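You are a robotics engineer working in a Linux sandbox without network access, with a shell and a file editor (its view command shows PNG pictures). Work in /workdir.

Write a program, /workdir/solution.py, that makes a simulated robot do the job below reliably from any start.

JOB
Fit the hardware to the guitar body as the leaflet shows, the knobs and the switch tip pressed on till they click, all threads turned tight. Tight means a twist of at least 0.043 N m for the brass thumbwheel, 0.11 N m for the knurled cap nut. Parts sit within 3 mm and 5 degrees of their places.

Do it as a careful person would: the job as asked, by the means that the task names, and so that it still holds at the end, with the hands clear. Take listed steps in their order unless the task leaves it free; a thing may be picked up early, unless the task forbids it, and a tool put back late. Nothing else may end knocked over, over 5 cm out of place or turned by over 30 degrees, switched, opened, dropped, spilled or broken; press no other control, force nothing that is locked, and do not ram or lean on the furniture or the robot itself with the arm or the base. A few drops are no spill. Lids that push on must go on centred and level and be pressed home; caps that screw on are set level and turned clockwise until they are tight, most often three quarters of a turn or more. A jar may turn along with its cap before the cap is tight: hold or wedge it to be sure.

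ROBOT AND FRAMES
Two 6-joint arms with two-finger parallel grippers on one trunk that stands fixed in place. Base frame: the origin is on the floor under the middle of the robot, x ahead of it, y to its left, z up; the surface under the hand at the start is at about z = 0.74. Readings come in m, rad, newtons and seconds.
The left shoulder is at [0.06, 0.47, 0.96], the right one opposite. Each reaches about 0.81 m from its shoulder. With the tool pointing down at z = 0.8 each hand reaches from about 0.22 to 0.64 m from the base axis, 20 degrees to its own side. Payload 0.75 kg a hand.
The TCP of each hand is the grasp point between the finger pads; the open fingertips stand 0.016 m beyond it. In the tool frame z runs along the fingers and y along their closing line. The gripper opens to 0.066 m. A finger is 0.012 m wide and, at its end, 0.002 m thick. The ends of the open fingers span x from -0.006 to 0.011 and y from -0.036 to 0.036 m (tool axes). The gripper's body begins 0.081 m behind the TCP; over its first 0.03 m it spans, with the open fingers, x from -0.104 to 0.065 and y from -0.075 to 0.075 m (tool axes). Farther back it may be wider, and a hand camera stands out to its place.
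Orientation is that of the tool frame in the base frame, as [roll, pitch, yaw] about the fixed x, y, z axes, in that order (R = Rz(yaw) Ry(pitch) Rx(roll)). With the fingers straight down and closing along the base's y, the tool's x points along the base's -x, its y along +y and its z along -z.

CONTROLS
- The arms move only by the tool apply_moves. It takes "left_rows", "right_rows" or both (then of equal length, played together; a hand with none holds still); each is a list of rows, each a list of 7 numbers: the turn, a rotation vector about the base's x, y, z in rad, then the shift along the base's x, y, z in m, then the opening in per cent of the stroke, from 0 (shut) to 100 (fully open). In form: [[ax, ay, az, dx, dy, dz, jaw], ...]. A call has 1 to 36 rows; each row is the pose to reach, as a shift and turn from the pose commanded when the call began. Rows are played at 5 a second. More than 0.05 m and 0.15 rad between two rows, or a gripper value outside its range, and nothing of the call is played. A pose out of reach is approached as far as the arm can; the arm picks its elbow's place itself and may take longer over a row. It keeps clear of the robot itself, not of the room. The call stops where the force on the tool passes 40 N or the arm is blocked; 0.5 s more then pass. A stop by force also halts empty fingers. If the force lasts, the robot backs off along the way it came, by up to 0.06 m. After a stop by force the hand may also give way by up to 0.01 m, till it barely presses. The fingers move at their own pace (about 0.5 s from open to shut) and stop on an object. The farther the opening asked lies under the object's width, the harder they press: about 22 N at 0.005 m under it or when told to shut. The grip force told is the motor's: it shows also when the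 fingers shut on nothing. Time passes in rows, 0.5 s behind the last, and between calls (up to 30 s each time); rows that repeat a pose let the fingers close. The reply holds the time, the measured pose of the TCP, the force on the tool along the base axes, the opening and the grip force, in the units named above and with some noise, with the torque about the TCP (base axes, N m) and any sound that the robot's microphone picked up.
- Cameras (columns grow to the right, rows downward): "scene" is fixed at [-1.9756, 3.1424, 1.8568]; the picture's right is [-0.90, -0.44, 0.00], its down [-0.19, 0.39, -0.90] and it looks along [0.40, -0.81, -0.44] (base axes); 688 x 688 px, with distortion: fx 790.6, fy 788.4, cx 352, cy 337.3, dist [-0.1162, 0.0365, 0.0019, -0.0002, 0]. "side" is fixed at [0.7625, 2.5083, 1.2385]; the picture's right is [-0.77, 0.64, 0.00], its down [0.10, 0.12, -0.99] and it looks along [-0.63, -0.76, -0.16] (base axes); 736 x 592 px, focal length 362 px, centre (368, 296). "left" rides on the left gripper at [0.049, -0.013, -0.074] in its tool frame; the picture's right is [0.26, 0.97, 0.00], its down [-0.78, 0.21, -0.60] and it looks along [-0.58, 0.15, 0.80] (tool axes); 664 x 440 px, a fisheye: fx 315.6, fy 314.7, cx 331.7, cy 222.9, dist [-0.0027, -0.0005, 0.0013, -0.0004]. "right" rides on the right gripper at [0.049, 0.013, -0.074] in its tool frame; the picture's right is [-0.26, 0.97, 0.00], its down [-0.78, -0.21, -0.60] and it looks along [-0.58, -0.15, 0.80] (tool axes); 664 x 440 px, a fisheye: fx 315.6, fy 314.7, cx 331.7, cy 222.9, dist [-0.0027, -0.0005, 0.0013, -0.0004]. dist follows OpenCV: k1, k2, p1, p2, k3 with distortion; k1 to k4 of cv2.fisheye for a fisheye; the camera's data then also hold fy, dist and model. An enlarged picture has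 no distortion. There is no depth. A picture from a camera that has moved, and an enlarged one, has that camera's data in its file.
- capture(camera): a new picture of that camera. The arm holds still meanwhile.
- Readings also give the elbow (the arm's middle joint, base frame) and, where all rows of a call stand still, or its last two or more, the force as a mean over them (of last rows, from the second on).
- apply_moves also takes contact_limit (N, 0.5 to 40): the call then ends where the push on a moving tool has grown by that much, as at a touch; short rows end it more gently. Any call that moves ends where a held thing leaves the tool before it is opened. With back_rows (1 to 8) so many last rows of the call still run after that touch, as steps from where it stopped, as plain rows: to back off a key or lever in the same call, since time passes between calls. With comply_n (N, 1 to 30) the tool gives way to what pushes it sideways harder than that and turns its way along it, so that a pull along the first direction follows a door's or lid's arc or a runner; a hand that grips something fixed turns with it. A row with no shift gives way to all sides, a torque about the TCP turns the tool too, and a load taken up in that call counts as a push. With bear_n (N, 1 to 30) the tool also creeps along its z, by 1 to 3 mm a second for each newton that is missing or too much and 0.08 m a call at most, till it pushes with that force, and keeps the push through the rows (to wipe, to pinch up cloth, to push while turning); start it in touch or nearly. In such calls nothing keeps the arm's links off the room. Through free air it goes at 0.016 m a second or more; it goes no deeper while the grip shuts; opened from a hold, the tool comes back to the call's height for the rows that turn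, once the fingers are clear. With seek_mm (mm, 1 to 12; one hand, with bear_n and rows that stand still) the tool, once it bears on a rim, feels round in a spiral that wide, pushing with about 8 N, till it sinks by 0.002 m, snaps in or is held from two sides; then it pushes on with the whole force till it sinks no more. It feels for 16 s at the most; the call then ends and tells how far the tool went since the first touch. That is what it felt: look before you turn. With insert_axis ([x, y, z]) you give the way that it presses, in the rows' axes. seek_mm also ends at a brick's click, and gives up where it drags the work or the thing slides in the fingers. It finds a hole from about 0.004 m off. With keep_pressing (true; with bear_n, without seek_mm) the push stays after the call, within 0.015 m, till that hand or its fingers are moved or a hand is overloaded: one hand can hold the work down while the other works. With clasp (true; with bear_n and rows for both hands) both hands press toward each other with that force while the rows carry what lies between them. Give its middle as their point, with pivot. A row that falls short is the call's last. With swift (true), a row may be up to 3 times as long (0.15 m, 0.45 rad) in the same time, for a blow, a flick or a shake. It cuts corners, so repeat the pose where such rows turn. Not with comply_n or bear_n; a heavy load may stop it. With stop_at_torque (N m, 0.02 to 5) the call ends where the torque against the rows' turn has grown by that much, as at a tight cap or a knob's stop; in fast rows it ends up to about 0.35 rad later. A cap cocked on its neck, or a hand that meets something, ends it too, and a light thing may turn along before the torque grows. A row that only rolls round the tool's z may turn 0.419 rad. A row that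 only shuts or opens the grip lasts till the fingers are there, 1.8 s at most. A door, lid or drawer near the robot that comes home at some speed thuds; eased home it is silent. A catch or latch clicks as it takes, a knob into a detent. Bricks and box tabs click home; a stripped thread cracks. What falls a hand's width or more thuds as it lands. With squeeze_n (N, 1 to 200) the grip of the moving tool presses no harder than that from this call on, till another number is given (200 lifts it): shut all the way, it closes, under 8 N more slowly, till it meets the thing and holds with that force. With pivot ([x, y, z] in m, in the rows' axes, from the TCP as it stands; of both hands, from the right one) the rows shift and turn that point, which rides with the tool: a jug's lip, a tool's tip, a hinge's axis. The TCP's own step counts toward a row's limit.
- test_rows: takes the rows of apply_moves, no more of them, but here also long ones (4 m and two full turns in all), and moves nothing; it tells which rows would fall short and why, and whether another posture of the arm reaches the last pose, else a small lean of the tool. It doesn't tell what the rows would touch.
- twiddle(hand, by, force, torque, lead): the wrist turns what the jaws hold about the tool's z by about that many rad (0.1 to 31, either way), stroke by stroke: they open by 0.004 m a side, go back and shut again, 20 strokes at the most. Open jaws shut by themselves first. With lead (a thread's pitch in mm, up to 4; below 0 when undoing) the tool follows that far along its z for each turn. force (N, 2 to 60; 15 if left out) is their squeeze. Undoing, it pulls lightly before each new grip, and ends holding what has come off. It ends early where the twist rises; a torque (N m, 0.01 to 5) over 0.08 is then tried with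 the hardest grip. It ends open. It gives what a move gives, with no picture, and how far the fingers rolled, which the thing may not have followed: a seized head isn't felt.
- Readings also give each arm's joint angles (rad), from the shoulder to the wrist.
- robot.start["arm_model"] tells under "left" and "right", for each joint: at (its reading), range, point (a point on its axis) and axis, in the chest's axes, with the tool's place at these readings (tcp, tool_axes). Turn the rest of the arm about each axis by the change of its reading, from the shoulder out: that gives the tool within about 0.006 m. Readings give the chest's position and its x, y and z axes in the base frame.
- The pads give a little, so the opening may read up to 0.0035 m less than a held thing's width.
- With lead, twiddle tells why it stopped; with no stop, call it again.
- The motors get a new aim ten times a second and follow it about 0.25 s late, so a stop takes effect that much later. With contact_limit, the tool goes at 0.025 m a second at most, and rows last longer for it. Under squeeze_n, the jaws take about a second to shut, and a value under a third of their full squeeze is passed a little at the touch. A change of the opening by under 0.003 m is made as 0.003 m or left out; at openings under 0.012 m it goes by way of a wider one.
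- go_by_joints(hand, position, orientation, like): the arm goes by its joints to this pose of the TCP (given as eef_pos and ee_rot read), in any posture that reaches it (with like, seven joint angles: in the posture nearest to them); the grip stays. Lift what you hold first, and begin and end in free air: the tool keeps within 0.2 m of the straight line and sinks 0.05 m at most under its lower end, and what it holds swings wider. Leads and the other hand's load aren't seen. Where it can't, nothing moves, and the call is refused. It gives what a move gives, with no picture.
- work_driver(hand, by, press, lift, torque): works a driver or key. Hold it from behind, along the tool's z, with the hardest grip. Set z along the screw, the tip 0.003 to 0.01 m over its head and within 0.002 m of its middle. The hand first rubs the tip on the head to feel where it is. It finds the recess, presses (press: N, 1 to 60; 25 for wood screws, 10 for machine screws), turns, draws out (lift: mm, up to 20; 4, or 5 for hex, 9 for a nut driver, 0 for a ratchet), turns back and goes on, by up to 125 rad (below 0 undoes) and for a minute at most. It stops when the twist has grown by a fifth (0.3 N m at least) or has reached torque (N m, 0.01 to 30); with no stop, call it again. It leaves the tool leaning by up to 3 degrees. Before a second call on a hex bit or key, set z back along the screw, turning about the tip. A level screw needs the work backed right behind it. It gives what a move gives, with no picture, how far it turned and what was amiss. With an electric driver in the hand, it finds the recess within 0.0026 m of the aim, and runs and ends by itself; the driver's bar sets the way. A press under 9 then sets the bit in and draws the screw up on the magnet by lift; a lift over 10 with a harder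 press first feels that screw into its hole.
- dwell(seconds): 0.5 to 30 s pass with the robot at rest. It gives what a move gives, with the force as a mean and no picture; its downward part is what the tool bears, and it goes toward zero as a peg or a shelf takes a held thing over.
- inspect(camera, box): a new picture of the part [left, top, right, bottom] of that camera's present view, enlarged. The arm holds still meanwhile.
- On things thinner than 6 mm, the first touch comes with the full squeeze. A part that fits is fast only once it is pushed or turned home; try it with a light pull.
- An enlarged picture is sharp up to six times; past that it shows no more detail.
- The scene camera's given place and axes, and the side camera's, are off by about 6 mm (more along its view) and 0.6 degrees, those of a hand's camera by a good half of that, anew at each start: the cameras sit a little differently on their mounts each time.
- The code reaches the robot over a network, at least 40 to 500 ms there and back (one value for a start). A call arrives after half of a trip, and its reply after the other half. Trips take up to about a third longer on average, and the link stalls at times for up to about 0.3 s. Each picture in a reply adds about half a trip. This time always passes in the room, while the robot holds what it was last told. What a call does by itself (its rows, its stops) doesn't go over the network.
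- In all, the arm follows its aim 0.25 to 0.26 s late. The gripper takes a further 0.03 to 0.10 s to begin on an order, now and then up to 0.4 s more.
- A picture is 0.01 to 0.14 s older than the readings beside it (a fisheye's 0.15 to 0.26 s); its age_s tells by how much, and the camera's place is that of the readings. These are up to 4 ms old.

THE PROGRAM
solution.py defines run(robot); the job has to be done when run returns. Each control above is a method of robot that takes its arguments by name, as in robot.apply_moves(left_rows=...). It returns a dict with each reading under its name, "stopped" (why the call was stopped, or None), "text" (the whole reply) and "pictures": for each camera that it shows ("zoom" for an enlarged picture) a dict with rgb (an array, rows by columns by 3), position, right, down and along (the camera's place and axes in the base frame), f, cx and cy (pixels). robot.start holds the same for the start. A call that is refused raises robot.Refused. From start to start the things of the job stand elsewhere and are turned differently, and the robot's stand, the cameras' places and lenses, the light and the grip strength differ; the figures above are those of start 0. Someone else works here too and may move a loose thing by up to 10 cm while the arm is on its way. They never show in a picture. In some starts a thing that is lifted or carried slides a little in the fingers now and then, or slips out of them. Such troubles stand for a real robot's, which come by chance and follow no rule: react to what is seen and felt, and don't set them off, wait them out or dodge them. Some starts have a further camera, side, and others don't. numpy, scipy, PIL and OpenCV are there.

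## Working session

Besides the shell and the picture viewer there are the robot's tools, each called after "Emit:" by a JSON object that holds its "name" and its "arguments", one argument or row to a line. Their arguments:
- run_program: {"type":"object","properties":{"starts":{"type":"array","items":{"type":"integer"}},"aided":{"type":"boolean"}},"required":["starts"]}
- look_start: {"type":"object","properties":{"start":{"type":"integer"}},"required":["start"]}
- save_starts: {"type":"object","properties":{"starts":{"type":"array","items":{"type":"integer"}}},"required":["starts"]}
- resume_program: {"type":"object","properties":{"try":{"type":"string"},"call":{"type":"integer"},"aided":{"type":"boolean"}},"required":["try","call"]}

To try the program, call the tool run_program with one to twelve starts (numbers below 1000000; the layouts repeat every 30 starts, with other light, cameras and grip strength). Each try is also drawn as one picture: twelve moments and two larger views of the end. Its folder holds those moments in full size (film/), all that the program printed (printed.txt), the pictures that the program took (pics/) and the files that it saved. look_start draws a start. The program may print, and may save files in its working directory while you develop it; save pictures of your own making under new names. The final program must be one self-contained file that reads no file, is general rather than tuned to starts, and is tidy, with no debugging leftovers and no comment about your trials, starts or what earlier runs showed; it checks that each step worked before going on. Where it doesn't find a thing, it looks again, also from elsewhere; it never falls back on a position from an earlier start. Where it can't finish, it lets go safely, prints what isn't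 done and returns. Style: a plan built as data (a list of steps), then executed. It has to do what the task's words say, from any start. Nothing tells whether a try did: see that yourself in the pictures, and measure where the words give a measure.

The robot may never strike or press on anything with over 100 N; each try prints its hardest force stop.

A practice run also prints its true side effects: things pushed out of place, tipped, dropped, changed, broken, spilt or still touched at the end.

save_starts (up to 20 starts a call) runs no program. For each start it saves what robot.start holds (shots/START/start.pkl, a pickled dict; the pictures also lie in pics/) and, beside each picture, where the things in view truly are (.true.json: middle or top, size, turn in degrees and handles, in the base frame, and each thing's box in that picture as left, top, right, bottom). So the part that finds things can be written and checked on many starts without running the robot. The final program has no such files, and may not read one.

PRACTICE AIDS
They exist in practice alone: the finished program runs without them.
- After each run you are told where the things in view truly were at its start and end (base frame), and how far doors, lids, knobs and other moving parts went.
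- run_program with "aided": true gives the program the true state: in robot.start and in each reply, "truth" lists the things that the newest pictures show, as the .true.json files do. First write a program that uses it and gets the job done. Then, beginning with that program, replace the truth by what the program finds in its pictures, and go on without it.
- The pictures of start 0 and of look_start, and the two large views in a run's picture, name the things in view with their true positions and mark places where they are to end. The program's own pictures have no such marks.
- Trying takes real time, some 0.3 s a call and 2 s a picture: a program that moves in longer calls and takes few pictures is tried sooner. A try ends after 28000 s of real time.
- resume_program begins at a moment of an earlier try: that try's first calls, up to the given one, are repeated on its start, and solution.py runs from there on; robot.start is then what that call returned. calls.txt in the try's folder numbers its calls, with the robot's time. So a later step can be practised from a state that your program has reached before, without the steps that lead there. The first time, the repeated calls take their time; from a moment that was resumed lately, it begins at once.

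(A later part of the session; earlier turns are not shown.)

```bash
cd /workdir; grep -l "UPSET" runs/*/out.txt; for r in $(grep -l "UPSET" runs/*/out.txt); do echo "== $r"; awk '/==== STEP 4/,/==== STEP 6/' $r | grep -E "STEP|UPSET|restage|PRINT|examine|put_down" | cut -c1-190 | head -40; done | head -150
```

```text
runs/025_start15/out.txt
runs/025_start17/out.txt
runs/025_start18/out.txt
runs/025_start9/out.txt
== runs/025_start15/out.txt
 345.5 #212  ==== STEP 4 bridge onto the posts
 345.5 #212  UPSET 1
 345.5 #212  examine> bridge [720.  262.  744.5] tilt 0 head 162 m0.68 None
 354.0 #217  examine bridge [722.6 260.9 742.2] tilt 0 head 162 m1.32 | err [ 1.6  9.9 -4.8] ttilt 0 tyaw -109.0
 354.0 #217  restage> 
 354.0 #217  UPSET failed the bridge can't be moved
 354.0 #217    examine> bridge [722.6 260.9 742.2] tilt 0 head 162 m1.32 lean 29 twist 180 off 8
 365.9 #219    examine bridge [722.9 261.  743. ] tilt 0 head 162 m1.30 | err [ 1.9 10.  -4. ] ttilt 0 tyaw -109.0
 399.9 #246  PRINT done: bridge onto the posts
 399.9 #246  ==== STEP 5 tailpiece onto the studs
 399.9 #246  UPSET 2
 399.9 #246  examine> tailpiece [448.  356.  745.9] tilt 0 head 36 m0.84 None
 406.7 #250  examine tailpiece [445.6 354.8 744.3] tilt 0 head 33 m1.32 | err [ 2.6  4.8 -2.7] ttilt 0 tyaw 123.0
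 406.7 #250  restage> 
 418.6 #257    put_down> 
 431.3 #265  examine> tailpiece [467.6 409.5 768.9] tilt 62 head -8 m1.39 None
 464.9 #277  examine tailpiece [469.6 411.2 743.9] tilt 3 head -9 m1.15 | err [ 1.6  6.2 -3.1] ttilt 0 tyaw 81.0
 464.9 #277  restage> 
 482.7 #286  UPSET failed the tailpiece slipped out of the fingers
 503.7 #309    examine> tailpiece [468.  412.  745.9] tilt 0 head 174 m0.88 lean 15 twist 180 off 0
 515.1 #312    examine tailpiece [467.8 412.4 744.6] tilt 1 head 175 m1.42 | err [ 0.8  5.4 -2.4] ttilt 0 tyaw 85.0
 545.4 #335  PRINT done: tailpiece onto the studs
 545.4 #335  ==== STEP 8 cream pickup into the neck cavity
 545.4 #335  UPSET 1
 545.4 #335  examine> cream pickup [350.  420.  752.5] tilt 0 head 102 m0.87 None
 552.9 #339  examine cream pickup [348.  417.8 752.5] tilt 0 head 103 m1.40 | err [ 2.   4.8 -0.5] ttilt 0 tyaw 13.0
 552.9 #339  restage> 
 565.9 #347    put_down> 
 596.2 #372  UPSET over
 596.2 #372    examine> cream pickup [434.  422.  752.5] tilt 0 head 168 m0.87 lean 0 twist 180 off 0
 603.3 #375    examine cream pickup [434.3 419.9 752.1] tilt 0 head 167 m1.38 | err [ 1.3  5.9 -0.9] ttilt 0 tyaw 77.0
 630.8 #400  PRINT done: cream pickup into the neck cavity
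 630.8 #400  ==== STEP 9 black pickup into the bridge cavity
 630.8 #400    examine> black pickup [648.  346.  752.5] tilt 0 head 150 m0.79 lean 8 twist 180 off 0
 636.5 #404    examine black pickup [644.3 347.4 749.5] tilt 0 head 148 m1.00 | err [ 2.3  8.4 -3.5] ttilt 0 tyaw 58.0
 650.5 #411  PRINT black pickup into the bridge cavity: the black pickup slipped out of the fingers
 697.6 #452      examine> black pickup [381.3 -21.5 785.5] tilt 0 head -35 m1.00 None
 735.0 #464      examine None
 735.0 #464    examine> black pickup [658.  356.  752.5] tilt 0 head 138 m0.81 lean 8 twist 180 off 0
 751.5 #468    examine black pickup [653.6 357.  749.7] tilt 1 head 136 m0.89 | err [ 1.6  9.  -3.3] ttilt 0 tyaw 45.0
== runs/025_start17/out.txt
 547.5 #292  ==== STEP 4 bridge onto the posts
 547.5 #292  UPSET 1
 547.5 #292  examine> bridge [680.  270.  744.5] tilt 0 head 126 m0.83 None
 557.3 #297  examine bridge [680.3 270.4 743.2] tilt 0 head 125 m1.35 | err [ 3.3  2.4 -3.8] ttilt 0 tyaw 35.0
 557.3 #297  restage> 
 576.4 #308    put_down> 
 576.4 #308  UPSET failed there is no room for the bridge
 604.6 #331    examine> bridge [532.  266.  744.5] tilt 0 head 174 m0.54 lean 8 twist 180 off 0
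 618.3 #334    examine tailpiece [532.1 266.1 744.9] tilt 1 head 172 m1.12 | err [ 4.1  1.1 -2.1] ttilt 0 tyaw -98.0
 618.3 #334    examine> bridge [686.  280.  744.5] tilt 0 head 120 m0.45 lean 29 twist 180 off 0
 638.2 #342    examine bridge [684.  279.8 745.7] tilt 90 head 116 m0.75 | err [ 1.   2.8 -1.3] ttilt 90 tyaw -177.0
 638.2 #342    restage> 
 661.3 #353      put_down> 
 678.1 #361    examine> bridge [446.3 504.4 763.1] tilt 46 head 162 m0.68 None
 718.6 #373    examine bridge [437.  504.7 745.8] tilt 91 head 168 m0.63 | err [ 5.  -0.3 -1.2] ttilt 90 tyaw -118.0
 718.6 #373    restage> 
 748.2 #383      put_down> 
 765.8 #392    examine> bridge [448.  504.7 753.3] tilt 41 head 48 m0.77 None
 808.2 #404    examine bridge [444.8 514.8 742.3] tilt 90 head 50 m0.68 | err [ 3.8  5.8 -4.7] ttilt 90 tyaw 140.0
 808.2 #404    restage> 
 840.1 #419      put_down> 
 856.3 #428    examine> bridge [498.6 494.1 772.6] tilt 40 head 46 m0.57 None
 863.8 #432    examine None
 880.4 #439    examine> bridge [522.  460.  744.5] tilt 0 head 60 m0.76 lean 8 twist 0 off 0
 909.5 #450    examine bridge [522.3 458.9 746.5] tilt 93 head 63 m0.88 | err [ 6.3  0.9 -0.5] ttilt 90 tyaw 153.0
 909.5 #450    restage> 
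 932.4 #461      put_down> 
 946.6 #469    examine> bridge [448.3 503.4 751.9] tilt 38 head 50 m0.90 None
 982.0 #481    examine bridge [442.  507.9 746.1] tilt 90 head 51 m0.65 | err [ 6.   0.9 -0.9] ttilt 90 tyaw 141.0
 982.0 #481    restage> 
1008.3 #492      put_down> 
1022.7 #500    examine> bridge [447.4 503.3 750.7] tilt 39 head 49 m0.87 None
1050.2 #512    examine bridge [444.3 507.2 745.3] tilt 91 head 51 m0.78 | err [ 6.3  0.2 -1.7] ttilt 90 tyaw 139.0
1050.2 #512    restage> 
1070.5 #522      put_down> 
1085.2 #530    examine> bridge [447.1 504.  753.5] tilt 38 head -63 m0.90 None
1117.0 #542    examine bridge [452.6 510.7 745.5] tilt 93 head -64 m0.69 | err [ 3.6  1.7 -1.5] ttilt 90 tyaw 26.0
1117.0 #542    restage> 
1142.1 #553      put_down> 
1155.6 #561    examine> bridge [432.6 453.  878.5] tilt 50 head -74 m0.86 None
== runs/025_start18/out.txt
 475.3 #261  ==== STEP 4 bridge onto the posts
 475.3 #261  UPSET 2
 475.3 #261  examine> bridge [458.  282.  744.5] tilt 0 head 174 m0.70 None
 484.9 #266  examine bridge [459.7 280.4 745.1] tilt 0 head 172 m1.38 | err [ 5.7  0.4 -1.9] ttilt 0 tyaw -98.0
 484.9 #266  restage> 
 498.6 #273    put_down> 
 513.7 #281  examine> bridge [393.2 512.4 769.6] tilt 62 head 141 m1.35 None
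 550.7 #293  examine bridge [402.9 532.8 747. ] tilt 90 head 141 m0.59 | err [1.9 3.8 0. ] ttilt 90 tyaw 37.0
 550.7 #293  restage> 
 550.7 #293  UPSET failed the bridge can't be moved
 550.7 #293    examine> bridge [402.9 532.8 747. ] tilt 90 head 141 m0.59 None
 598.3 #305    examine bridge [405.9 530.3 747.4] tilt 91 head 140 m0.71 | err [4.9 1.3 0.4] ttilt 90 tyaw 37.0
 598.3 #305    restage> 
 622.6 #316      put_down> 
 638.9 #324    examine> bridge [444.  501.9 768.1] tilt 44 head 69 m0.88 None
 638.9 #324  PRINT bridge onto the posts: a joint of the left arm is at its end
 647.5 #329  PRINT bridge onto the posts: a joint of the left arm is at its end
 654.4 #334  PRINT bridge onto the posts: a joint of the left arm is at its end
 661.4 #339  PRINT bridge onto the posts: a joint of the left arm is at its end
 663.8 #341  PRINT bridge onto the posts: a joint of the left arm is at its end
 666.2 #343  PRINT bridge onto the posts: a joint of the left arm is at its end
 667.3 #344  PRINT NOT done: bridge onto the posts
 667.3 #344  PRINT NOT done: tailpiece onto the studs
 667.3 #344  PRINT NOT done: cream pickup into the neck cavity
 667.3 #344  PRINT NOT done: black pickup into the bridge cavity
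== runs/025_start9/out.txt
1022.5 #588  ==== STEP 4 bridge onto the posts
1022.5 #588  UPSET 2
1022.5 #588  examine> bridge [456.  270.  744.5] tilt 0 head 18 m0.73 None
1030.9 #593  examine bridge [457.9 270.8 744.7] tilt 0 head 17 m1.37 | err [-0.1  1.8 -2.3] ttilt 0 tyaw -73.0
1030.9 #593  restage> 
1041.8 #599    put_down> 
1054.3 #607  examine> bridge [430.1 400.1 769.5] tilt 62 head -11 m1.31 None
1083.6 #619  examine bridge [433.9 411.5 745.5] tilt 0 head -10 m1.42 | err [-0.1  2.5 -1.5] ttilt 0 tyaw -100.0
1083.6 #619  restage> 
1109.7 #629    put_down> 
1139.5 #654  UPSET over
1139.5 #654    examine> bridge [430.  398.  744.5] tilt 0 head 174 m0.83 lean 15 twist 180 off 0
1150.4 #657    examine bridge [429.7 399.9 744.7] tilt 1 head 172 m1.40 | err [-0.3  2.9 -2.3] ttilt 0 tyaw -98.0
1167.0 #669  PRINT bridge onto the posts: the bridge sits badly in the fingers
1168.4 #670    put_down> 
1220.8 #713      examine> bridge [374.7 -71.7 796.5] tilt 0 head -31 m1.00 None
1227.4 #717      examine None
1227.4 #717    examine> bridge [429.6 400.5 744.9] tilt 0 head 170 m1.36 lean 15 twist 180 off 0
1247.2 #721    examine bridge [428.6 400.7 744.7] tilt 0 head 170 m1.30 | err [-1.4  2.7 -2.3] ttilt 0 tyaw -101.0
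1255.7 #726  PRINT bridge onto the posts: the bridge slipped out of the fingers
1303.1 #767      examine> bridge [374.3 -71.1 796.5] tilt 0 head -31 m1.00 None
1309.5 #771      examine None
1309.5 #771    examine> bridge [426.  402.  744.5] tilt 0 head 0 m0.80 lean 15 twist 0 off 0
1330.2 #775    examine bridge [427.9 403.3 744.4] tilt 1 head -2 m1.40 | err [-2.1  3.3 -2.6] ttilt 0 tyaw -93.0
1343.7 #785  PRINT bridge onto the posts: the bridge sits badly in the fingers
1345.1 #786    put_down> 
1396.5 #829      examine> bridge [374.1 -70.8 796.5] tilt 0 head -31 m1.00 None
1402.8 #833      examine None
1402.8 #833    examine> bridge [429.8 399.8 745.1] tilt 0 head -11 m1.34 lean 15 twist 0 off 0
1422.0 #837    examine bridge [429.2 400.1 744.3] tilt 1 head -11 m1.37 | err [-1.8  2.1 -2.7] ttilt 0 tyaw -101.0
1436.0 #846  PRINT bridge onto the posts: the bridge slipped out of the fingers
1481.8 #887      examine> bridge [374.  -70.8 796.5] tilt 0 head -31 m1.00 None
1488.0 #891      examine None
1488.0 #891    examine> bridge [428.  400.  744.5] tilt 0 head 168 m0.86 lean 15 twist 180 off 0
1505.2 #895    examine bridge [429.3 401.1 744.1] tilt 1 head 168 m1.35 | err [-1.7  3.1 -2.9] ttilt 0 tyaw -102.0
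1520.3 #906  PRINT bridge onto the posts: the bridge sits badly in the fingers
1521.8 #907    put_down> 
1573.3 #950      examine> bridge [374.1 -70.8 796.5] tilt 0 head -31 m1.00 None
1579.7 #954      examine None
1579.7 #954    examine> bridge [431.  399.  745.1] tilt 0 head 169 m1.36 lean -8 twist 180 off 0
```

```bash
cd /workdir; ls runs/*/out.txt | tr '\n' ' ' | sed 's#runs/##g; s#/out.txt##g' | tail -c 900; echo; grep -E "examine (bridge|tailpiece|cream|black)" runs/02[2-9]*/out.txt runs/030*/out.txt 2>/dev/null | grep -vE "ttilt [0-9] " | grep -E "ttilt" | sed 's#runs/##; s#/out.txt##' | cut -c1-175 | head -70; echo; for r in runs/02[6-9]* runs/03*; do s=$(grep -E "(bridge|tailpiece|pickup) slipped" $r/printed.txt | wc -l); [ $s -gt 0 ] && echo $r $s $(grep -c "NOT done" $r/printed.txt) $(grep -oE "(bridge|tailpiece|pickup) slipped" $r/printed.txt | tr '\n' ' '); done
```

```text
art184 015_start34 015_start4 015_start64 015_start94 016_start32 016_start37 016_start38 016_start40 016_start47 016_start51 016_start54 017_start1 018_start1 019_start0 019_start2 019_start21 019_start26 019_start29 019_start3 019_start4 019_start5 019_start7 019_start8 020_start10 020_start12 020_start13 020_start17 020_start2 020_start20 020_start21 020_start24 020_start3 020_start6 020_start7 020_start9 021_start11 021_start14 021_start15 021_start16 021_start18 021_start19 021_start22 021_start23 021_start25 021_start27 021_start28 021_start9 022_start15 022_start17 022_start18 022_start22 022_start24 022_start25 022_start28 022_start9 023_start1 023_start2 023_start3 023_start4 023_start5 023_start6 024_start31 024_start33 024_start35 024_start36 024_start39 024_start41 025_start15 025_start17 025_start18 025_start9 027_start301 027_start302 027_start303 027_start305 028_start303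 
024_start35:1077.8 #654    examine tailpiece [346.7 -81.2 789.4] tilt 103 head 140 m0.52 | err [0.7 2.8 0.4] ttilt 166 tyaw 51.0
024_start35:1129.0 #682    examine tailpiece [320.8 -60.3 790.3] tilt 13 head 127 m1.01 | err [ 0.8 -0.3  1.3] ttilt 166 tyaw 37.0
024_start35:1162.1 #703    examine tailpiece [418.9 354.9 746.4] tilt 0 head 163 m0.99 | err [ 1.9 -3.1 -0.6] ttilt 166 tyaw 73.0
024_start35:1847.4 #1082      examine cream pickup [454.1  22.7 788.5] tilt 11 head -39 m1.22 | err [ 0.1 -1.3 -0.5] ttilt 11 tyaw -129.0
024_start35:1870.0 #1094    examine cream pickup [454.   22.8 788.4] tilt 11 head 141 m1.23 | err [ 0.  -1.2 -0.6] ttilt 11 tyaw -129.0
024_start35:1950.0 #1146      examine cream pickup [453.8  22.6 788.7] tilt 11 head -39 m1.22 | err [-0.2 -1.4 -0.3] ttilt 11 tyaw -129.0
024_start35:1972.6 #1158    examine cream pickup [453.9  22.7 788.5] tilt 11 head 141 m1.17 | err [-0.1 -1.3 -0.5] ttilt 11 tyaw -129.0
024_start35:2055.0 #1211      examine cream pickup [454.   22.7 788.7] tilt 11 head -39 m1.22 | err [ 0.  -1.3 -0.3] ttilt 11 tyaw -129.0
024_start35:2078.4 #1223    examine cream pickup [454.1  22.7 788.8] tilt 11 head 141 m1.26 | err [ 0.1 -1.3 -0.2] ttilt 11 tyaw -129.0
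025_start17: 638.2 #342    examine bridge [684.  279.8 745.7] tilt 90 head 116 m0.75 | err [ 1.   2.8 -1.3] ttilt 90 tyaw -177.0
025_start17: 718.6 #373    examine bridge [437.  504.7 745.8] tilt 91 head 168 m0.63 | err [ 5.  -0.3 -1.2] ttilt 90 tyaw -118.0
025_start17: 808.2 #404    examine bridge [444.8 514.8 742.3] tilt 90 head 50 m0.68 | err [ 3.8  5.8 -4.7] ttilt 90 tyaw 140.0
025_start17: 909.5 #450    examine bridge [522.3 458.9 746.5] tilt 93 head 63 m0.88 | err [ 6.3  0.9 -0.5] ttilt 90 tyaw 153.0
025_start17: 982.0 #481    examine bridge [442.  507.9 746.1] tilt 90 head 51 m0.65 | err [ 6.   0.9 -0.9] ttilt 90 tyaw 141.0
025_start17:1050.2 #512    examine bridge [444.3 507.2 745.3] tilt 91 head 51 m0.78 | err [ 6.3  0.2 -1.7] ttilt 90 tyaw 139.0
025_start17:1117.0 #542    examine bridge [452.6 510.7 745.5] tilt 93 head -64 m0.69 | err [ 3.6  1.7 -1.5] ttilt 90 tyaw 26.0
025_start17:1313.9 #644    examine tailpiece [503.3 498.9 748.1] tilt 96 head 67 m0.54 | err [ 6.3  0.9 -0.9] ttilt 90 tyaw -22.0
025_start17:1397.0 #676    examine tailpiece [448.7 517.1 744.1] tilt 86 head 52 m0.53 | err [ 6.7  4.1 -4.9] ttilt 90 tyaw -38.0
025_start17:1533.6 #725    examine tailpiece [457.1 503.5 747.6] tilt 92 head 74 m0.57 | err [ 6.1  1.5 -1.4] ttilt 90 tyaw -14.0
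025_start17:1612.0 #755    examine tailpiece [465.6 505.2 745.9] tilt 94 head 68 m0.60 | err [ 7.6  2.2 -3.1] ttilt 90 tyaw -17.0
025_start18: 550.7 #293  examine bridge [402.9 532.8 747. ] tilt 90 head 141 m0.59 | err [1.9 3.8 0. ] ttilt 90 tyaw 37.0
025_start18: 598.3 #305    examine bridge [405.9 530.3 747.4] tilt 91 head 140 m0.71 | err [4.9 1.3 0.4] ttilt 90 tyaw 37.0
027_start301: 560.9 #345    examine bridge [295.2 335.7 747.8] tilt 90 head 59 m0.75 | err [ 3.2 -0.3  0.8] ttilt 90 tyaw 148.0

runs/026_start305 1 0 pickup slipped
runs/026_start317 1 0 bridge slipped
runs/027_start301 1 0 bridge slipped
runs/029_start308 2 0 pickup slipped pickup slipped
runs/029_start311 1 0 tailpiece slipped
runs/029_start316 1 0 pickup slipped
runs/029_start319 1 0 pickup slipped
runs/029_start321 1 0 pickup slipped
runs/030_start323 2 0 bridge slipped pickup slipped
runs/030_start326 1 0 tailpiece slipped
runs/030_start327 2 0 tailpiece slipped pickup slipped
runs/034_start404 1 0 tailpiece slipped
runs/034_start406 2 0 pickup slipped pickup slipped
runs/034_start416 1 9 bridge slipped
runs/034_start428 1 0 bridge slipped
runs/034_start429 1 0 tailpiece slipped
runs/034_start435 2 0 bridge slipped pickup slipped
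```

```bash
cd /workdir; awk '/==== STEP 4/,/==== STEP 5/' runs/027_start301/out.txt | cut -c1-200 | head -70; echo ======; awk '/==== STEP 5/,/==== STEP 6/' runs/024_start35/out.txt | grep -E "STEP|restage|PRINT|examine|put_down|height|pick" | cut -c1-190 | head -40; echo =====;  awk '/==== STEP 4/,/==== STEP 8/' runs/025_start17/out.txt | grep -E "STEP|UPSET|restage|PRINT|examine|put_down" | cut -c1-150 | tail -42
```

```text
 448.8 #278  ==== STEP 4 bridge onto the posts
 448.8 #278  fetch> 
 448.8 #278    examine> bridge [306.  322.  744.5] tilt 0 head 48 m0.77 lean -8 twist 0 off 0
 456.5 #283    examine bridge [307.4 322.2 745.1] tilt 1 head 50 m1.37 | err [ 2.4 -0.8 -1.9] ttilt 0 tyaw -40.0
 456.5 #283    pick> left bridge lean -8 twist 0 off 0
 461.0 #284      grip 28 -> F [-0.4  1.4 -0.5] T [0.0, -0.05, -0.01] w 28.1  
 461.9 #285      move miss [0.6 0.2 0.7] z 776.0 F [1.  0.5 1.6] T [0.0, 0.05, -0.04] w 28.1  
 463.1 #286      move miss [ 0.3 -0.3  0.5] z 756.7 F [-1.7  0.9  2.3] T [0.04, 0.04, 0.01] w 28.1  
 464.5 #287      grip 0 -> F [-0.1  0.1  0.5] T [-0.03, -0.06, -0.01] w 13.0  
 466.0 #288  PRINT bridge onto the posts: the bridge slipped out of the fingers
 466.0 #288  recover> 
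 471.0 #292    study_guitar> 
 475.3 #296      glance_at_guitar [ 0.2 -0.5  0.5] [ 0.1 -0.2 -0.2] place [390.9 -26.2] 326.2 true [391.4 -27.6] -34
 478.5 #299      glance_at_guitar [ 0.4 -0.3  0.7] [-0.  -0.1 -0.1] place [391.1 -26.2] 326.0 true [391.4 -27.6] -34
 478.5 #299    survey> 
 492.0 #314    update cream pickup 288 200 m0.87; black pickup 504 468 m0.80; tailpiece 602 326 m0.91; bridge 294 336 m0.78; knob 414 -286 m0.85; knob 344 -280 m0.82; cap nut 474 -454 m0.84; switch ti
 492.0 #314    look_if_left_on> 
 500.1 #316      move miss [-0.2  0.2 -1.4] z 844.6 F [-0.7 -0.7  1.1] T [0.04, 0.03, -0.04] w 65.9  
 501.1 #318      glance_at_guitar [-0.1  0.5 -0. ] [ 0.1 -0.  -0. ] place [390.9 -25.9] 326.1 true [391.4 -27.6] -34
 501.1 #319      seen_at_seat inf | true off [-285.7  293.8] foot -42 tilt 90
 503.0 #320      move miss [-0.2  0.8  3. ] z 890.0 F [-2.6  5.7  0.4] T [0.05, -0.04, -0.01] w 65.9  
 506.1 #322      move miss [ 0.6  0.6 -0. ] z 845.1 F [-0.1  0.   1. ] T [0.05, 0.07, 0.01] w 65.9  
 506.1 #323      glance_at_guitar [-0.8 -0.2 -0.3] [ 0.1 -0.   0. ] place [390.8 -26. ] 326.0 true [391.4 -27.6] -34
 506.1 #324      seen_at_seat inf | true off [-285.7  293.8] foot -42 tilt 90
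 508.0 #325      move miss [-0.6  0.5  0.8] z 903.6 F [-2.6  6.4 -0.7] T [-0.02, -0.06, 0.03] w 65.9  
 511.9 #327      move miss [-1.2  0.4  0.8] z 844.3 F [-1.8  2.1  1.5] T [0.03, -0.03, 0.03] w 65.9  
 511.9 #328      glance_at_guitar [ 0.4  0.3 -1.4] [ 0.1  0.  -0. ] place [390.8 -25.9] 326.0 true [391.4 -27.6] -34
 511.9 #329      seen_at_seat inf | true off [-285.7  293.8] foot -42 tilt 90
 511.9 #329      examine> bridge [364.2 -66.  796.5] tilt 0 head -34 m1.00 None
 518.1 #333      examine None
 518.1 #333  fetch> 
 518.1 #333    examine> bridge [294.  336.  744.5] tilt 0 head 60 m0.78 lean -8 twist 0 off 0
 560.9 #345    examine bridge [295.2 335.7 747.8] tilt 90 head 59 m0.75 | err [ 3.2 -0.3  0.8] ttilt 90 tyaw 148.0
 560.9 #345    restage> 
 560.9 #345      pick> left bridge lean 0 twist 0 off 0
 578.1 #350        grip 26 -> F [ 2.  -1.  -1.4] T [0.02, 0.03, -0.01] w 25.9  
 579.1 #351        move miss [ 1.  -0.5 -0.2] z 781.2 F [-1.8  1.1  0.8] T [0.05, 0.04, 0.03] w 25.9  
 580.3 #352        move miss [ 1.2 -0.8 -0.9] z 762.3 F [-1.1  0.3  0.1] T [-0.01, 0.06, 0.02] w 25.9  
 581.2 #353        move miss [ 0.1 -0.2  0.2] z 761.2 F [-2.   0.8  2.1] T [0.01, -0.03, 0.02] w 25.9  
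 582.6 #354        grip 0 -> F [ 0.7 -0.6 -0.1] T [-0.07, 0.05, -0.01] w 12.6  
 584.2 #355        move miss [-1.1  0.6 -1.5] z 802.9 F [ 0.9  0.5 -3.6] T [-0.05, -0.02, -0.02] w 12.6  
 584.2 #355        look_in_hand> [ 3.1 -4.5 13.4] rot [90. -0.  0.] m0.92
 584.2 #356        look_in_hand [ 2.8 -6.5 13.4] rot [91.7  0.6  0. ] m0.84
 584.2 #356      pick True
 584.2 #356      put_down> 
 586.3 #357        move miss [ 0.2  0.3 -0.6] z 890.6 F [ 0.9  0.1 -2.8] T [-0.03, -0.02, -0.01] w 12.6  
 590.5 #359        move miss [ 0.2  1.  -1.8] z 775.1 F [-1.7  1.9  2.1] T [0.07, 0.09, 0.03] w 12.6  
 592.1 #360        move miss [-1.  1. -3.] z 758.2 F [-4.5  2.4  5.4] T [0.03, 0.03, 0.03] w 12.6  
 597.0 #364    examine> bridge [425.  395.  748.1] tilt 42 head -12 m0.84 None
 603.6 #368    examine bridge [424.8 393.  744.9] tilt 1 head -12 m1.40 | err [ 0.8 -0.  -2.1] ttilt 0 tyaw -102.0
 603.6 #368    pick> left bridge lean -8 twist 0 off 0
 608.8 #371      grip 28 -> F [-1.2 -0.4 -0.1] T [0.01, 0.05, 0.01] w 27.7  
 610.2 #372      move miss [-0.4 -1.1  0.6] z 776.4 F [-2.6 -0.1  1.3] T [0.03, -0.02, -0.03] w 27.7  
 611.4 #373      move miss [-0.9 -0.2  0.1] z 757.3 F [-1.2  0.4  1.2] T [-0.02, 0.05, -0.02] w 27.7  
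 612.7 #374      grip 0 -> F [ 0.8 -0.2  0.2] T [0.01, 0.06, 0.0] w 13.0  
 614.3 #375      move miss [-0.1  0.   0.2] z 797.1 F [-0.2  1.  -2.7] T [0.03, -0.08, -0.02] w 13.0  
 614.3 #375      look_in_hand> [ 2.2  0.  16.9] rot [ 0.  -8.3  0. ] m1.38
 614.3 #376      look_in_hand [ 2.9  0.  16.6] rot [ 0.3 -8.   0. ] m1.36
 614.3 #376    pick True
 614.3 #376  insert> 
 614.3 #376    line_up> 
 615.7 #377      move miss [-0.5  0.1  3.5] z 888.6 F [ 0.6  1.7 -3.1] T [-0.01, -0.04, 0.01] w 13.0  
 619.9 #379      move miss [ 0.6 -1.2  2.1] z 833.0 F [ 1.6 -1.2  1.1] T [0.02, 0.02, -0.08] w 13.0  
 619.9 #379      look_in_hand> [ 2.9  0.  16.6] rot [ 0.3 -8.   0. ] m1.36
 619.9 #380      look_in_hand [ 2.2 -0.  18.7] rot [ 0.5 -7.8  0. ] m1.21
 619.9 #381      glance_at_guitar [ 0.2 -0.2  0.5] [ 0.1  0.  -0. ] place [391.2 -26.5] 326.1 true [391.4 -27.6] -34 held in G [ -2.6 -46.8  36.7] tilt 0.3 yaw -179.7 true [ -3.2 -46.1  38. ] ttilt 0 
 621.3 #382    move miss [ 0.7 -0.3  0. ] z 823.2 F [-4.4  6.1  0.3] T [0.06, 0.0, 0.03] w 13.0  
 622.3 #383    move miss [0.7 0.3 0.1] z 823.2 F [-3.3  4.1  0.1] T [0.02, -0.03, 0.04] w 13.0  
 623.3 #384    move miss [ 0.8 -0.2  0.4] z 822.9 F [-4.4  6.9 -1.8] T [-0.02, -0.04, -0.02] w 13.0  
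 624.2 #385    move miss [-0.2  0.1 -0.4] z 823.6 F [-4.2  6.4  0.5] T [-0.07, 0.02, 0.04] w 13.0  
======
 904.5 #538  ==== STEP 5 tailpiece onto the studs
 904.5 #538    examine> tailpiece [704.  250.  745.9] tilt 0 head 162 m0.87 lean 29 twist 180 off 0
 911.3 #542    examine tailpiece [702.8 249.3 743.8] tilt 1 head 160 m1.32 | err [-0.2 -2.7 -3.2] ttilt 0 tyaw -110.0
 911.3 #542    pick> left tailpiece lean 29 twist 180 off 0
 923.4 #551    pick True
 932.6 #557  PRINT tailpiece onto the studs: FB
 964.2 #583    update cream pickup 548 278 m0.87; black pickup 430 478 m0.76; knob 626 -468 m0.85; knob 302 -378 m0.82; cap nut 672 -392 m0.82; cap nut 374 -406 m0.80; switch tip 388 -302 m0
 985.7 #598      examine> tailpiece [ 331.1 -102.9  802.9] tilt 0 head -40 m1.00 None
 992.7 #602      examine None
1013.9 #618    update cream pickup 548 278 m0.87; black pickup 430 478 m0.76; knob 626 -468 m0.85; knob 302 -378 m0.82; cap nut 672 -392 m0.82; cap nut 374 -406 m0.80; switch tip 388 -302 m0
1034.9 #633    update tailpiece 352 -88 m0.76; knob 626 -468 m0.85; knob 302 -380 m0.84; cap nut 672 -392 m0.83; cap nut 374 -408 m0.80; switch tip 388 -302 m0.77; switch tip 642 92 m0.32; s
1034.9 #633    examine> tailpiece [352.  -88.  787.9] tilt 0 head 138 m0.76 None
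1045.0 #636    examine None
1054.4 #643      update cream pickup 544 264 m0.63; tailpiece 354 -88 m0.78; knob 302 -378 m0.87; cap nut 374 -406 m0.85; cap nut 674 -392 m0.83; switch tip 390 -302 m0.82; switch tip 530 -5
1054.4 #643    examine> tailpiece [354.  -88.  787.9] tilt 0 head 138 m0.78 None
1077.8 #654    examine tailpiece [346.7 -81.2 789.4] tilt 103 head 140 m0.52 | err [0.7 2.8 0.4] ttilt 166 tyaw 51.0
1077.8 #654    restage> 
1107.5 #671          update cream pickup 530 286 m0.57; black pickup 426 482 m0.54; tailpiece 322 -60 m0.78; knob 300 -382 m0.84; switch tip 388 -302 m0.73; cap nut 374 -410 m0.60; cap nut 6
1107.5 #671    examine> tailpiece [322.  -60.  787.9] tilt 0 head 126 m0.78 None
1129.0 #682    examine tailpiece [320.8 -60.3 790.3] tilt 13 head 127 m1.01 | err [ 0.8 -0.3  1.3] ttilt 166 tyaw 37.0
1129.0 #682    restage> 
1129.0 #682      pick> left tailpiece lean 0 twist 180 off 30
1148.2 #694      pick True
1148.2 #694      put_down> 
1160.2 #701    examine> tailpiece [419.1 357.7 747.8] tilt 0 head 163 m1.21 lean 15 twist 180 off 0
1162.1 #703    examine tailpiece [418.9 354.9 746.4] tilt 0 head 163 m0.99 | err [ 1.9 -3.1 -0.6] ttilt 166 tyaw 73.0
1162.1 #703    pick> left tailpiece lean 15 twist 180 off 0
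1170.9 #709    pick True
1193.7 #726  PRINT done: tailpiece onto the studs
1193.7 #726  ==== STEP 6 cap nut onto the near stud
=====
1022.7 #500    examine> bridge [447.4 503.3 750.7] tilt 39 head 49 m0.87 None
1050.2 #512    examine bridge [444.3 507.2 745.3] tilt 91 head 51 m0.78 | err [ 6.3  0.2 -1.7] ttilt 90 tyaw 139.0
1050.2 #512    restage> 
1070.5 #522      put_down> 
1085.2 #530    examine> bridge [447.1 504.  753.5] tilt 38 head -63 m0.90 None
1117.0 #542    examine bridge [452.6 510.7 745.5] tilt 93 head -64 m0.69 | err [ 3.6  1.7 -1.5] ttilt 90 tyaw 26.0
1117.0 #542    restage> 
1142.1 #553      put_down> 
1155.6 #561    examine> bridge [432.6 453.  878.5] tilt 50 head -74 m0.86 None
1162.0 #565    examine None
1180.0 #571    examine> bridge [386.  456.  744.5] tilt 0 head 150 m0.76 lean 8 twist 180 off 0
1187.5 #574    examine bridge [388.3 454.9 744.3] tilt 0 head 147 m1.22 | err [ 5.3  1.9 -2.7] ttilt 0 tyaw -122.0
1216.6 #596  PRINT done: bridge onto the posts
1216.6 #596  ==== STEP 5 tailpiece onto the studs
1216.6 #596  UPSET 1
1216.6 #596  examine> tailpiece [532.1 266.1 744.9] tilt 1 head 172 m1.12 None
1224.0 #600  examine tailpiece [532.2 266.  745.4] tilt 1 head 172 m1.33 | err [ 4.2  1.  -1.6] ttilt 0 tyaw -98.0
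1224.0 #600  restage> 
1238.5 #607    put_down> 
1276.9 #633  UPSET over
1276.9 #633    examine> tailpiece [504.  502.  745.9] tilt 0 head 66 m0.70 lean 15 twist 0 off 0
1313.9 #644    examine tailpiece [503.3 498.9 748.1] tilt 96 head 67 m0.54 | err [ 6.3  0.9 -0.9] ttilt 90 tyaw -22.0
1313.9 #644    restage> 
1342.9 #656      put_down> 
1357.5 #664    examine> tailpiece [451.6 510.  756.5] tilt 41 head 52 m0.67 None
1397.0 #676    examine tailpiece [448.7 517.1 744.1] tilt 86 head 52 m0.53 | err [ 6.7  4.1 -4.9] ttilt 90 tyaw -38.0
1397.0 #676    restage> 
1425.4 #687      put_down> 
1440.7 #695    examine> tailpiece [448.9 509.2 758. ] tilt 40 head 75 m0.55 None
1480.4 #707    examine None
1502.5 #714    examine> tailpiece [460.  506.  745.9] tilt 0 head 78 m0.81 lean 15 twist 0 off 0
1533.6 #725    examine tailpiece [457.1 503.5 747.6] tilt 92 head 74 m0.57 | err [ 6.1  1.5 -1.4] ttilt 90 tyaw -14.0
1533.6 #725    restage> 
1557.7 #735      put_down> 
1572.8 #743    examine> tailpiece [449.6 509.8 757.6] tilt 40 head 75 m0.73 None
1612.0 #755    examine tailpiece [465.6 505.2 745.9] tilt 94 head 68 m0.60 | err [ 7.6  2.2 -3.1] ttilt 90 tyaw -17.0
1612.0 #755    restage> 
1635.8 #765      put_down> 
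1650.2 #773    examine> tailpiece [451.5 509.2 757.5] tilt 41 head 53 m0.69 None
1678.4 #785    examine tailpiece [452.3 507.2 744.3] tilt 1 head 53 m1.00 | err [ 5.3  1.2 -2.7] ttilt 0 tyaw 143.0
1721.5 #814  PRINT done: tailpiece onto the studs
1721.5 #814  ==== STEP 8 cream pickup into the neck cavity
```

```bash
cd /workdir; sed -n 1,99p dev/full.py | cut -c1-260; cat dev/fake.py | cut -c1-240
```

```text
# ======== dev wrapper ========
import sys as _sys, time as _time, traceback as _tb, os as _os
np.set_printoptions(suppress=True,linewidth=200,precision=1)
_NAMES={'thumbwheel':'brass thumbwheel','cap nut':'knurled cap nut','knob':'control knob','tailpiece':'stop tailpiece'}
_KINDS={k.name:k for ks in LOOKALIKES for k in ks}
_S=dict(robot=None,bench=None,depth=0,tag='',base=0)
def _clock():
    for _,_,r in _S['robot'].log[::-1]:
        if 'clock' in r: return r['clock']
def _ncalls(): return _S['base']+sum(l[0] not in('note','start') for l in _S['robot'].log)
def _log(*a): print('%6.1f #%d'%(_clock(),_ncalls()),'  '*_S['depth'],*a,file=_S['out'])
def _truth(name,near=None):
    name=_NAMES.get(name,name)
    for _,_,r in _S['robot'].log[::-1]:
        T=[t for t in r.get('truth',[]) if t['name']==name]
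        if T: return min(T,key=lambda t:norm(np.array(t['centre'])-near)) if near is not None else T[0]
        if r.get('pictures') and name!='guitar body': return None
def _gtrue():
    G=_truth('guitar body')
    if G is None: return None
    return flat_pose(G['centre'][0],G['centre'][1],.782,np.radians(G['yaw']+90))@pose((.003,-.018,0))
def _pt(p,truth=True):
    if p is None: return 'None'
    s='%s %s tilt %.0f head %.0f m%.2f'%(p.kind.name,p.middle*1000,np.degrees(p.tilt),np.degrees(p.heading),p.merit)
    t=truth and _truth(p.kind.name,p.middle)
    if t: s+=' | err %s ttilt %s tyaw %s'%((p.middle-t['centre'])*1000,t['tilt'],t['yaw'])
    return s
def _gr(g): return 'None' if g is None else 'lean %.0f twist %.0f off %.0f'%(np.degrees(g.lean),np.degrees(g.twist),g.offset*1000)
def _wrap(owner,name,after=None,before=None):
    old=owner[name] if isinstance(owner,dict) else getattr(owner,name)
    def new(*a,**k):
        if before is not None: _log(name+'>',before(*a,**k))
        tag=_S['tag']
        if name not in('move','settle','grip'): _S['tag']=name
        _S['depth']+=before is not None
        try: r=old(*a,**k)
        finally: _S['depth']-=before is not None; _S['tag']=tag
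        if after is not None:
            try:
                s=after(r,*a,**k)
                if s is not None: _log(name,s)
            except Exception: _log('logerr',_tb.format_exc()[-300:])
        return r
    if isinstance(owner,dict): owner[name]=new
    else: setattr(owner,name,new)
def _arm(a):
    h=' '.join(l for l in a.reply['text'].splitlines() if 'heard' in l)
    return 'F %s T %s w %.1f %s %s'%(a.force,np.round(a.reply[a.side+'_torque'],2).tolist(),a.width*1000,a.reply['stopped'] or '',h)
def _held(a): return 'None' if a.held is None else '%s rot %s m%.2f'%(a.held.frame[:3,3]*1000,np.degrees(turn_vector(turn_onto(-Z,a.held.frame[:3,2]))),a.held.merit)
def _rel(b,G):
    a=b.arm; s=''
    if a.held is not None and G is not None:
        p=a.held.seen_from(inverse(G)@a.tool); s=' held in G %s tilt %.1f yaw %.1f'%(p.middle*1000,np.degrees(p.tilt),np.degrees(yaw_of(p.frame)))
        t=_truth(p.kind.name,carry(G,p.middle)); Gt=_gtrue()
        if t and Gt is not None: s+=' true %s ttilt %s tyaw %.0f'%(carry(inverse(Gt),t['centre'])*1000,t['tilt'],t['yaw']-np.degrees(yaw_of(Gt)))
    return s
def _glance(G,b,*x):
    if G is None: return 'NONE'
    Gt=_gtrue(); d=difference(G,b.tracker.guitar)
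    return '%s %s place %s %.1f'%(d[:3]*1000,np.degrees(d[3:]),b.tracker.place[:2]*1000,np.degrees(b.tracker.place[2]))+('' if Gt is None else ' true %s %.0f'%(Gt[:2,3]*1000,np.degrees(yaw_of(Gt))))+_rel(b,G)
def _seat(p,b,step):
    s='%.1f'%(p*1000)
    t=_truth(step.kind.name,carry(b.tracker.guitar,step.seat[:3,3])); Gt=_gtrue()
    if t and Gt is not None: s+=' | true off %s foot %.0f tilt %s'%((carry(inverse(Gt),t['centre'])-step.seat[:3,3])[:2]*1000,(t['foot_top_z'][0]-.782)*1000,t['tilt'])
    return s
_G=globals()
_QUIET=('','wide_picture','close_picture','park','use','survey','study_guitar','look_about','examine','search_guitar','let_go')
_wrap(Arm,'move',lambda r,a,*x,**k:None if _S['tag'] in _QUIET and not a.reply['stopped'] else 'miss %s z %.1f %s'%(r[:3]*1000,a.tool[2,3]*1000,_arm(a)))
_wrap(Arm,'grip',lambda r,a,w,*x,**k:None if w==STROKE else '%.0f -> %s'%(w*1000,_arm(a)))
_wrap(Bench,'examine',lambda r,*a,**k:_pt(r),lambda b,g,gr=None,**k:_pt(g,False)+' '+_gr(gr))
_wrap(Bench,'pick',lambda r,b,p,g:str(r),lambda b,p,g:b.arm.side+' '+p.kind.name+' '+_gr(g))
_wrap(Bench,'look_in_hand',lambda r,b:_held(b.arm),lambda b:_held(b.arm))
_wrap(Bench,'glance_at_guitar',_glance)
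_wrap(Tracker,'observe',lambda r,t,a,p,*x:None if r is not None else 'failed')
for _n in('search_guitar','study_guitar','survey','look_about','put_down','restage','rake'): _wrap(Bench,_n,None,lambda b,*a,**k:'')
for _n in('wide_picture','close_picture','park','let_go'): _wrap(Bench,_n)
_wrap(Scene,'update',lambda r,s,*a,**k:'; '.join('%s %.0f %.0f m%.2f'%(p.kind.name,*(p.middle[:2]*1000),p.merit) for p in s.loose))
for _n in('fetch','line_up','insert','start_thread','recover','look_if_left_on'): _wrap(_G,_n,None,lambda *a:'')
_wrap(_G,'turn_tight',lambda r,*a:str(r),lambda *a:'')
_wrap(_G,'push_till_click',lambda r,*a:str(r),lambda *a:'')
_wrap(_G,'depth_in',lambda r,a,t:'%.1f'%(r*1000))
_wrap(_G,'rub',lambda r,a,t,radii,*x,**k:'%s off %s %s'%(np.array(radii)*1000,difference(a.tool,t)[:3]*1000,_arm(a)))
_wrap(_G,'roll',lambda r,a,j,ang,pace,**k:'to %.2f at %.2f z %.1f %s'%(ang,a.joints[5],a.tool[2,3]*1000,_arm(a)))
_wrap(_G,'seen_at_seat',_seat)
_wrap(_G,'press_from_above',lambda r,*a:str(r),lambda *a:'')
_wrap(Arm,'holds_fast',lambda r,*a:str(r))
_oldpicture=Arm.picture
def _picture(a,data):
    _S['robot'].note('picture',dict(camera=a.camera,tool=a.tool,mount=a.mount,width=a.width,side=a.side,tag=_S['tag'],cloth=a.cloth,held=a.held and _dp(a.held),
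        place=_S['bench'] and _S['bench'].tracker.place.copy(),fitted=_S['bench'] and [_dp(p) for p in _S['bench'].tracker.fitted],call=_ncalls()))
    return _oldpicture(a,data)
Arm.picture=_picture
def _dp(p): return (p.kind.name,p.frame,p.merit)
def _lp(d): return Part(_KINDS[d[0]],d[1],d[2])
def _save(b,i):
    _pk.dump(dict(call=_ncalls(),start=_S['start'],arm=b.arm and b.arm.side,
      arms={s:{k:getattr(a,k) for k in('errors','bias','jaw','command','mount','cloth')} for s,a in b.arms.items()},
      tr=dict(place=b.tracker.place,spread=b.tracker.spread),fitted=[_dp(p) for p in b.tracker.fitted],loose=[_dp(p) for p in b.scene.loose],
"""planner smoke test: perfect kinematics and perception"""
exec(open('/workdir/dev/util.py').read())
import types, traceback
LAY=pickle.load(open('/workdir/layouts.pkl','rb'))
START=pickle.load(open('/workdir/shots/0/start.pkl','rb'))
KN={'brass thumbwheel':WHEEL,'knurled cap nut':NUT,'control knob':KNOB,'switch tip':TIP,'bridge':BRIDGE,'stop tailpiece':TAILPIECE,'cream pickup':CREAM_PICKUP,'black pickup':BLACK_PICKUP}
def layout(n,rng):
    parts=[];G=(.568,-.014);board=None
    for t in LAY[n]:
        c=np.array(t['centre'])
        if t['name']=='guitar body': G=c[:2]
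        if t['name']=='peg board': board=flat_pose(c[0],c[1],.74,np.radians(t['yaw']+90))
        k=KN.get(t['name'])
        if k:
            R=turn(Z*np.radians(t['yaw']+90))
            if t['tilt']: R=turn(Z*rng.uniform(0,6.28))@turn(Y*np.radians(90 if t['tilt']>80 else t['tilt']))
            parts.append(Part(k,k.resting(c,R,t['foot_top_z'][0])))
    for k,cnt in((WHEEL,2),(NUT,2),(KNOB,2),(TIP,1)):
        while sum(p.kind is k for p in parts)<cnt: parts.append(Part(k,flat_pose(rng.uniform(.35,.68),rng.uniform(-.58,-.54),.74)))
    return parts,np.array([G[0],G[1]-.018,0]),board
class Fake:
    class Refused(Exception): pass
    def __init__(s,parts,place,board):
        s.y0=place[1]; s.start=START; s.parts,s.place,s.board=parts,place,board; s.t=0; s.n=0; s.events=[]
        s.arm={h:Arm(s,h) for h in('left','right')}; s.held={h:None for h in s.arm}; s.cmd={h:a.reading for h,a in s.arm.items()}; s.turned={}; s.heard=''; s.pinned=None
    def reply(s,stopped=None):
        r=dict(stopped=stopped,text=s.heard,clock=s.t); s.heard=''; s.n+=1; s.t+=.8
        for h,a in s.arm.items():
            T=a.chain.forward(a.joints)
            r.update({h+'_eef_pos':T[:3,3],h+'_ee_rot':Rotation.from_matrix(T[:3,:3]).as_euler('xyz'),h+'_joint angles':np.insert(a.joints,2,0),h+'_gripper_width':a.width,h+'_ft_force':np.zeros(3),h+'_torque':np.zeros(3)})
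        return r
    def setj(s,h,q,check=True):
        a=s.arm[h]; old=a.tool; dq=q[5]-a.joints[5]; a.joints=q; H=s.held[h]
        if isinstance(H,Part):
            H.frame=a.tool@inverse(old)@H.frame; s.turned[id(H)]=s.turned.get(id(H),0)+dq*s.onpin(H)
            if H.kind in(KNOB,TIP) and s.onpin(H) and H.frame[2,3]<.782+(.0034 if H.kind is KNOB else .0136): s.heard='heard: snap'
        elif H=='post':
            g=Tracker.frame_at(s.place); p=carry(g,HANDLE.place)[:2]; d=(a.tool-old)[:2,3]; l=p-g[:2,3]
            yaw=s.place[2]+(l[0]*d[1]-l[1]*d[0])/SWING_AREA; g=flat_pose(*(p+d),0,yaw)@pose(-HANDLE.place); s.place=np.r_[g[:2,3],yaw]; s.H=None
        if H!='post':
            if s.H is None: s.H=s.scene().heights()
            P=carry(a.tool,BODY_POINTS); pen=(s.H[cells_of(P)]-P[:,2]).max()
            if pen>0: s.events.append('body hits %.0f'%(pen*1000)); os.environ.get('V') and sys.stdout.write('%s %s %s\n'%([f.name for f in traceback.extract_stack()][5:],P[(s.H[cells_of(P)]-P[:,2]).argmax()],a.tool[:3,3]))
            if check:
                P=carry(a.tool,finger_points(a.width))
                if isinstance(H,Part): P=np.vstack([P,H.solid])
                pen=(s.H[cells_of(P)]-P[:,2]).max()
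                if pen>-.005: s.events.append('travel hits %.0f'%(pen*1000))
    H=None
    def scene(s):
        tr=Tracker([]); tr.place=s.place; sc=Scene(tr); sc.board=s.board; sc.loose=[p for p in s.parts if p not in s.held.values()]
        sc.foreign=(GRID_X<.176)|(GRID_Y<s.y0-.61)|(GRID_Y>.59)|((GRID_X>.75)&(abs(GRID_Y)<.21)); return sc
    def onpin(s,p):
        return any(norm((carry(Tracker.frame_at(s.place),q.place)-p.middle)[:2])<.004 for q in PINS.values()) and p.frame[2,3]<.782+.0245
    def go_by_joints(s,hand,position,orientation,like):
        a=s.arm[hand]; T=pose(position,Rotation.from_euler('xyz',orientation).as_matrix()); q,m=a.chain.solve(T,np.array(like)[MOVING_JOINTS]); assert m<1e-3
        q0=a.joints
        for u in np.linspace(0,1,12)[1:]: s.setj(hand,q0+u*(q-q0))
        s.cmd[hand]=T; s.t+=1.5; return s.reply()
    def apply_moves(s,left_rows=None,right_rows=None,stop_at_torque=None):
        h='left' if left_rows else 'right'; rows=np.array(left_rows or right_rows); a=s.arm[h]; c0=s.cmd[h]; assert 0<len(rows)<=36
        for r in rows:
            T=nudged(c0,np.r_[r[3:6],r[:3]]); d=difference(T,s.cmd[h]); assert norm(d[:3])<=.05 and norm(d[3:])<=.419 and 0<=r[6]<=100.0
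            s.cmd[h]=T; H=s.held[h]; s.t+=.2
            q,m=a.chain.solve(T,a.joints)
            if m>.003: s.events.append('row short %.3f'%m)
            if not a.chain.allows(q,-.01): s.events.append('limit %s'%q)
            if abs(q-a.joints)[3]>.7: s.events.append('whirl %.1f'%(q-a.joints)[3])
            if isinstance(H,Part) and H.kind is NUT and s.turned.get(id(H),0)>3 and T[2,3]>a.chain.forward(a.joints)[2,3]+.0005: continue
            s.setj(h,q,False); s.jaw(h,r[6]/100*STROKE)
            if stop_at_torque and isinstance(H,Part) and s.turned[id(H)]>25: s.cmd[h]=a.chain.forward(a.joints); return s.reply('torque')
        return s.reply()
    def jaw(s,h,w):
        a=s.arm[h]; H=s.held[h]; pad=carry(a.tool,(PAD_X,0,.011))
        if H is not None:
            if w>a.width:
                s.held[h]=None; a.width=w; s.H=None
                if isinstance(H,Part):
                    G=Tracker.frame_at(s.place)
                    for st in PLAN:
                        if st.kind is H.kind and norm((carry(G,st.seat[:3,3])-H.frame[:3,3])[:2])<.004: H.frame=G@st.seat; return
                    up=H.frame[2,2]
                    if H.kind.round: R=np.eye(3) if up>.85 else turn(X*np.pi) if up<-.85 else turn_onto(H.frame[:3,2],H.frame[:3,2]*(1,1,0))@H.frame[:3,:3]
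                    else: R=turn(Z*yaw_of(H.frame))@turn(X*(0 if up>.65 else np.pi if up<-.55 else np.copysign(np.pi/2,H.frame[2,1])))
                    drop=H.solid[:,2].min()-.74; H.frame=H.kind.resting(H.middle,R,.74); s.events.append('put %s %.0f,%.0f'%(H.kind.name,*(H.middle[:2]*1000))+(' drop %.0f'%(drop*1000) if abs(drop)>.003 else '')+(' tilt %.0f'%np.degrees(H.t
            return
        if w==0:
            for p in s.parts:
                q=carry(inverse(p.frame),pad)
                if (abs(q-p.kind.middle)<np.array([p.kind.half_length,p.kind.half_width,p.kind.height/2])+.003).all():
                    s.held[h]=p; a.width=p.width-.001; s.H=None
                    if not s.onpin(p) and not p.kind.round: p.frame=a.tool@Grasp(0,0).held(p,a.tool).frame
                    return
            if norm((carry(Tracker.frame_at(s.place),HANDLE.place)-pad)[:2])<.006: s.held[h]='post'; a.width=.004; return
        a.width=w
    def dwell(s,seconds): return s.reply()
F=None
Arm.aim=lambda a,j,d:a.chain.forward(j); STIFFNESS=STIFFNESS*1e6
Arm.look=lambda a,p=None:types.SimpleNamespace(blockers=[],camera=a.camera)
cloth_tone=lambda p:0; calibrate_mount=lambda p,m,w:m
def _obs(t,a,p,g=None): t.place=F.place.copy(); return t.guitar
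Tracker.observe=_obs
def _sg(b): b.wide_picture(b.view(b.arm,*SEARCH_VIEWS[0])); _obs(b.tracker,0,0)
Bench.search_guitar=_sg
def _upd(sc,pics,complete=False):
    t=F.scene(); sc.board,sc.foreign=t.board,t.foreign; sc.leeway=CELL*cv2.distanceTransform(np.uint8(sc.foreign*FOREIGN_Z<WALL_Z),cv2.DIST_L2,5); G=Tracker.frame_at(F.place)
    sc.loose=[Part(p.kind,flat_pose(*p.middle[:2],.74,yaw_of(p.frame))) for p in t.loose if not any(norm((carry(G,f.middle)-p.middle))<.004 for f in sc.tracker.fitted)]
Scene.update=_upd
def near(g,r=.015):
    p=min((p for p in F.parts if p.kind.name==g.kind.name),key=lambda p:norm((p.middle-g.middle)[:2]))
    return Part(p.kind,p.frame.copy(),float(norm((p.middle-g.middle)[:2])<r))
readings=lambda pic,g,fl:[near(g)]; agreed=lambda pics,pool:pool[0]; slid=lambda pic,p,*a:p; refined=lambda pic,p,*a,**k:near(p); in_hand=lambda pic,p,t:near(p)
_rake=Bench.rake
def rake(b,part,tool):
    p=min(F.parts,key=lambda q:norm(q.middle-part.middle)); c=carry(tool,FINGER_BACK); d=-unit(tool[:3,2]*(1,1,0))*RAKE_WAY*.8/10; F.events.append('rake '+p.kind.name)
    for _ in range(10):
        l=c-p.middle; a=(l[0]*d[1]-l[1]*d[0])/(l[:2]@l[:2]+p.kind.half_length**2/3); p.frame=pose(c+d,turn(Z*a))@pose(-c)@p.frame; c=c+d
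    F.H=None; _rake(b,part,tool)
Bench.rake=rake
def trial(n,edit=None):
    global F, print
    import builtins
    rng=np.random.default_rng(n); parts,place,board=layout(n%30,rng)
    if edit: edit(parts,rng)
    F=Fake(parts,place,board); said=[]; print=lambda *a:said.append(' '.join(a)); t0=time.time()
    try: run(F)
    except Exception: said.append(traceback.format_exc()[-900:])
    print=builtins.print
    if os.environ.get('V'): print('\n'.join(said))
    ev=[e for i,e in enumerate(F.events) if i==0 or e.split()[:2]!=F.events[i-1].split()[:2] or e.startswith('put')]
    print(n,'t%.0f n%d cpu%.0f yaw%.0f'%(F.t,F.n,time.time()-t0,np.degrees(F.place[2])),'; '.join(ev)[:260],'||',[s for s in said if not s.startswith(('done','NOT'))][:2],flush=True)
if __name__=='__main__':
    def upset(parts,rng):
        for p in parts:
            if not p.kind.round and rng.random()<.7: p.frame=p.kind.resting(p.middle,p.frame[:3,:3]@turn(X*DEG*rng.choice([90,-90,p.kind.upset])),.74)
        w=[p for p in parts if p.kind is WHEEL][0]; w.frame=flat_pose(rng.uniform(.3,.55),F0-.61+.027,.74)
    for n in sys.argv[1:]:
        F0=layout(int(n)%30,np.random.default_rng(0))[1][1]
        trial(int(n),upset if os.environ.get('U') else None)
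```

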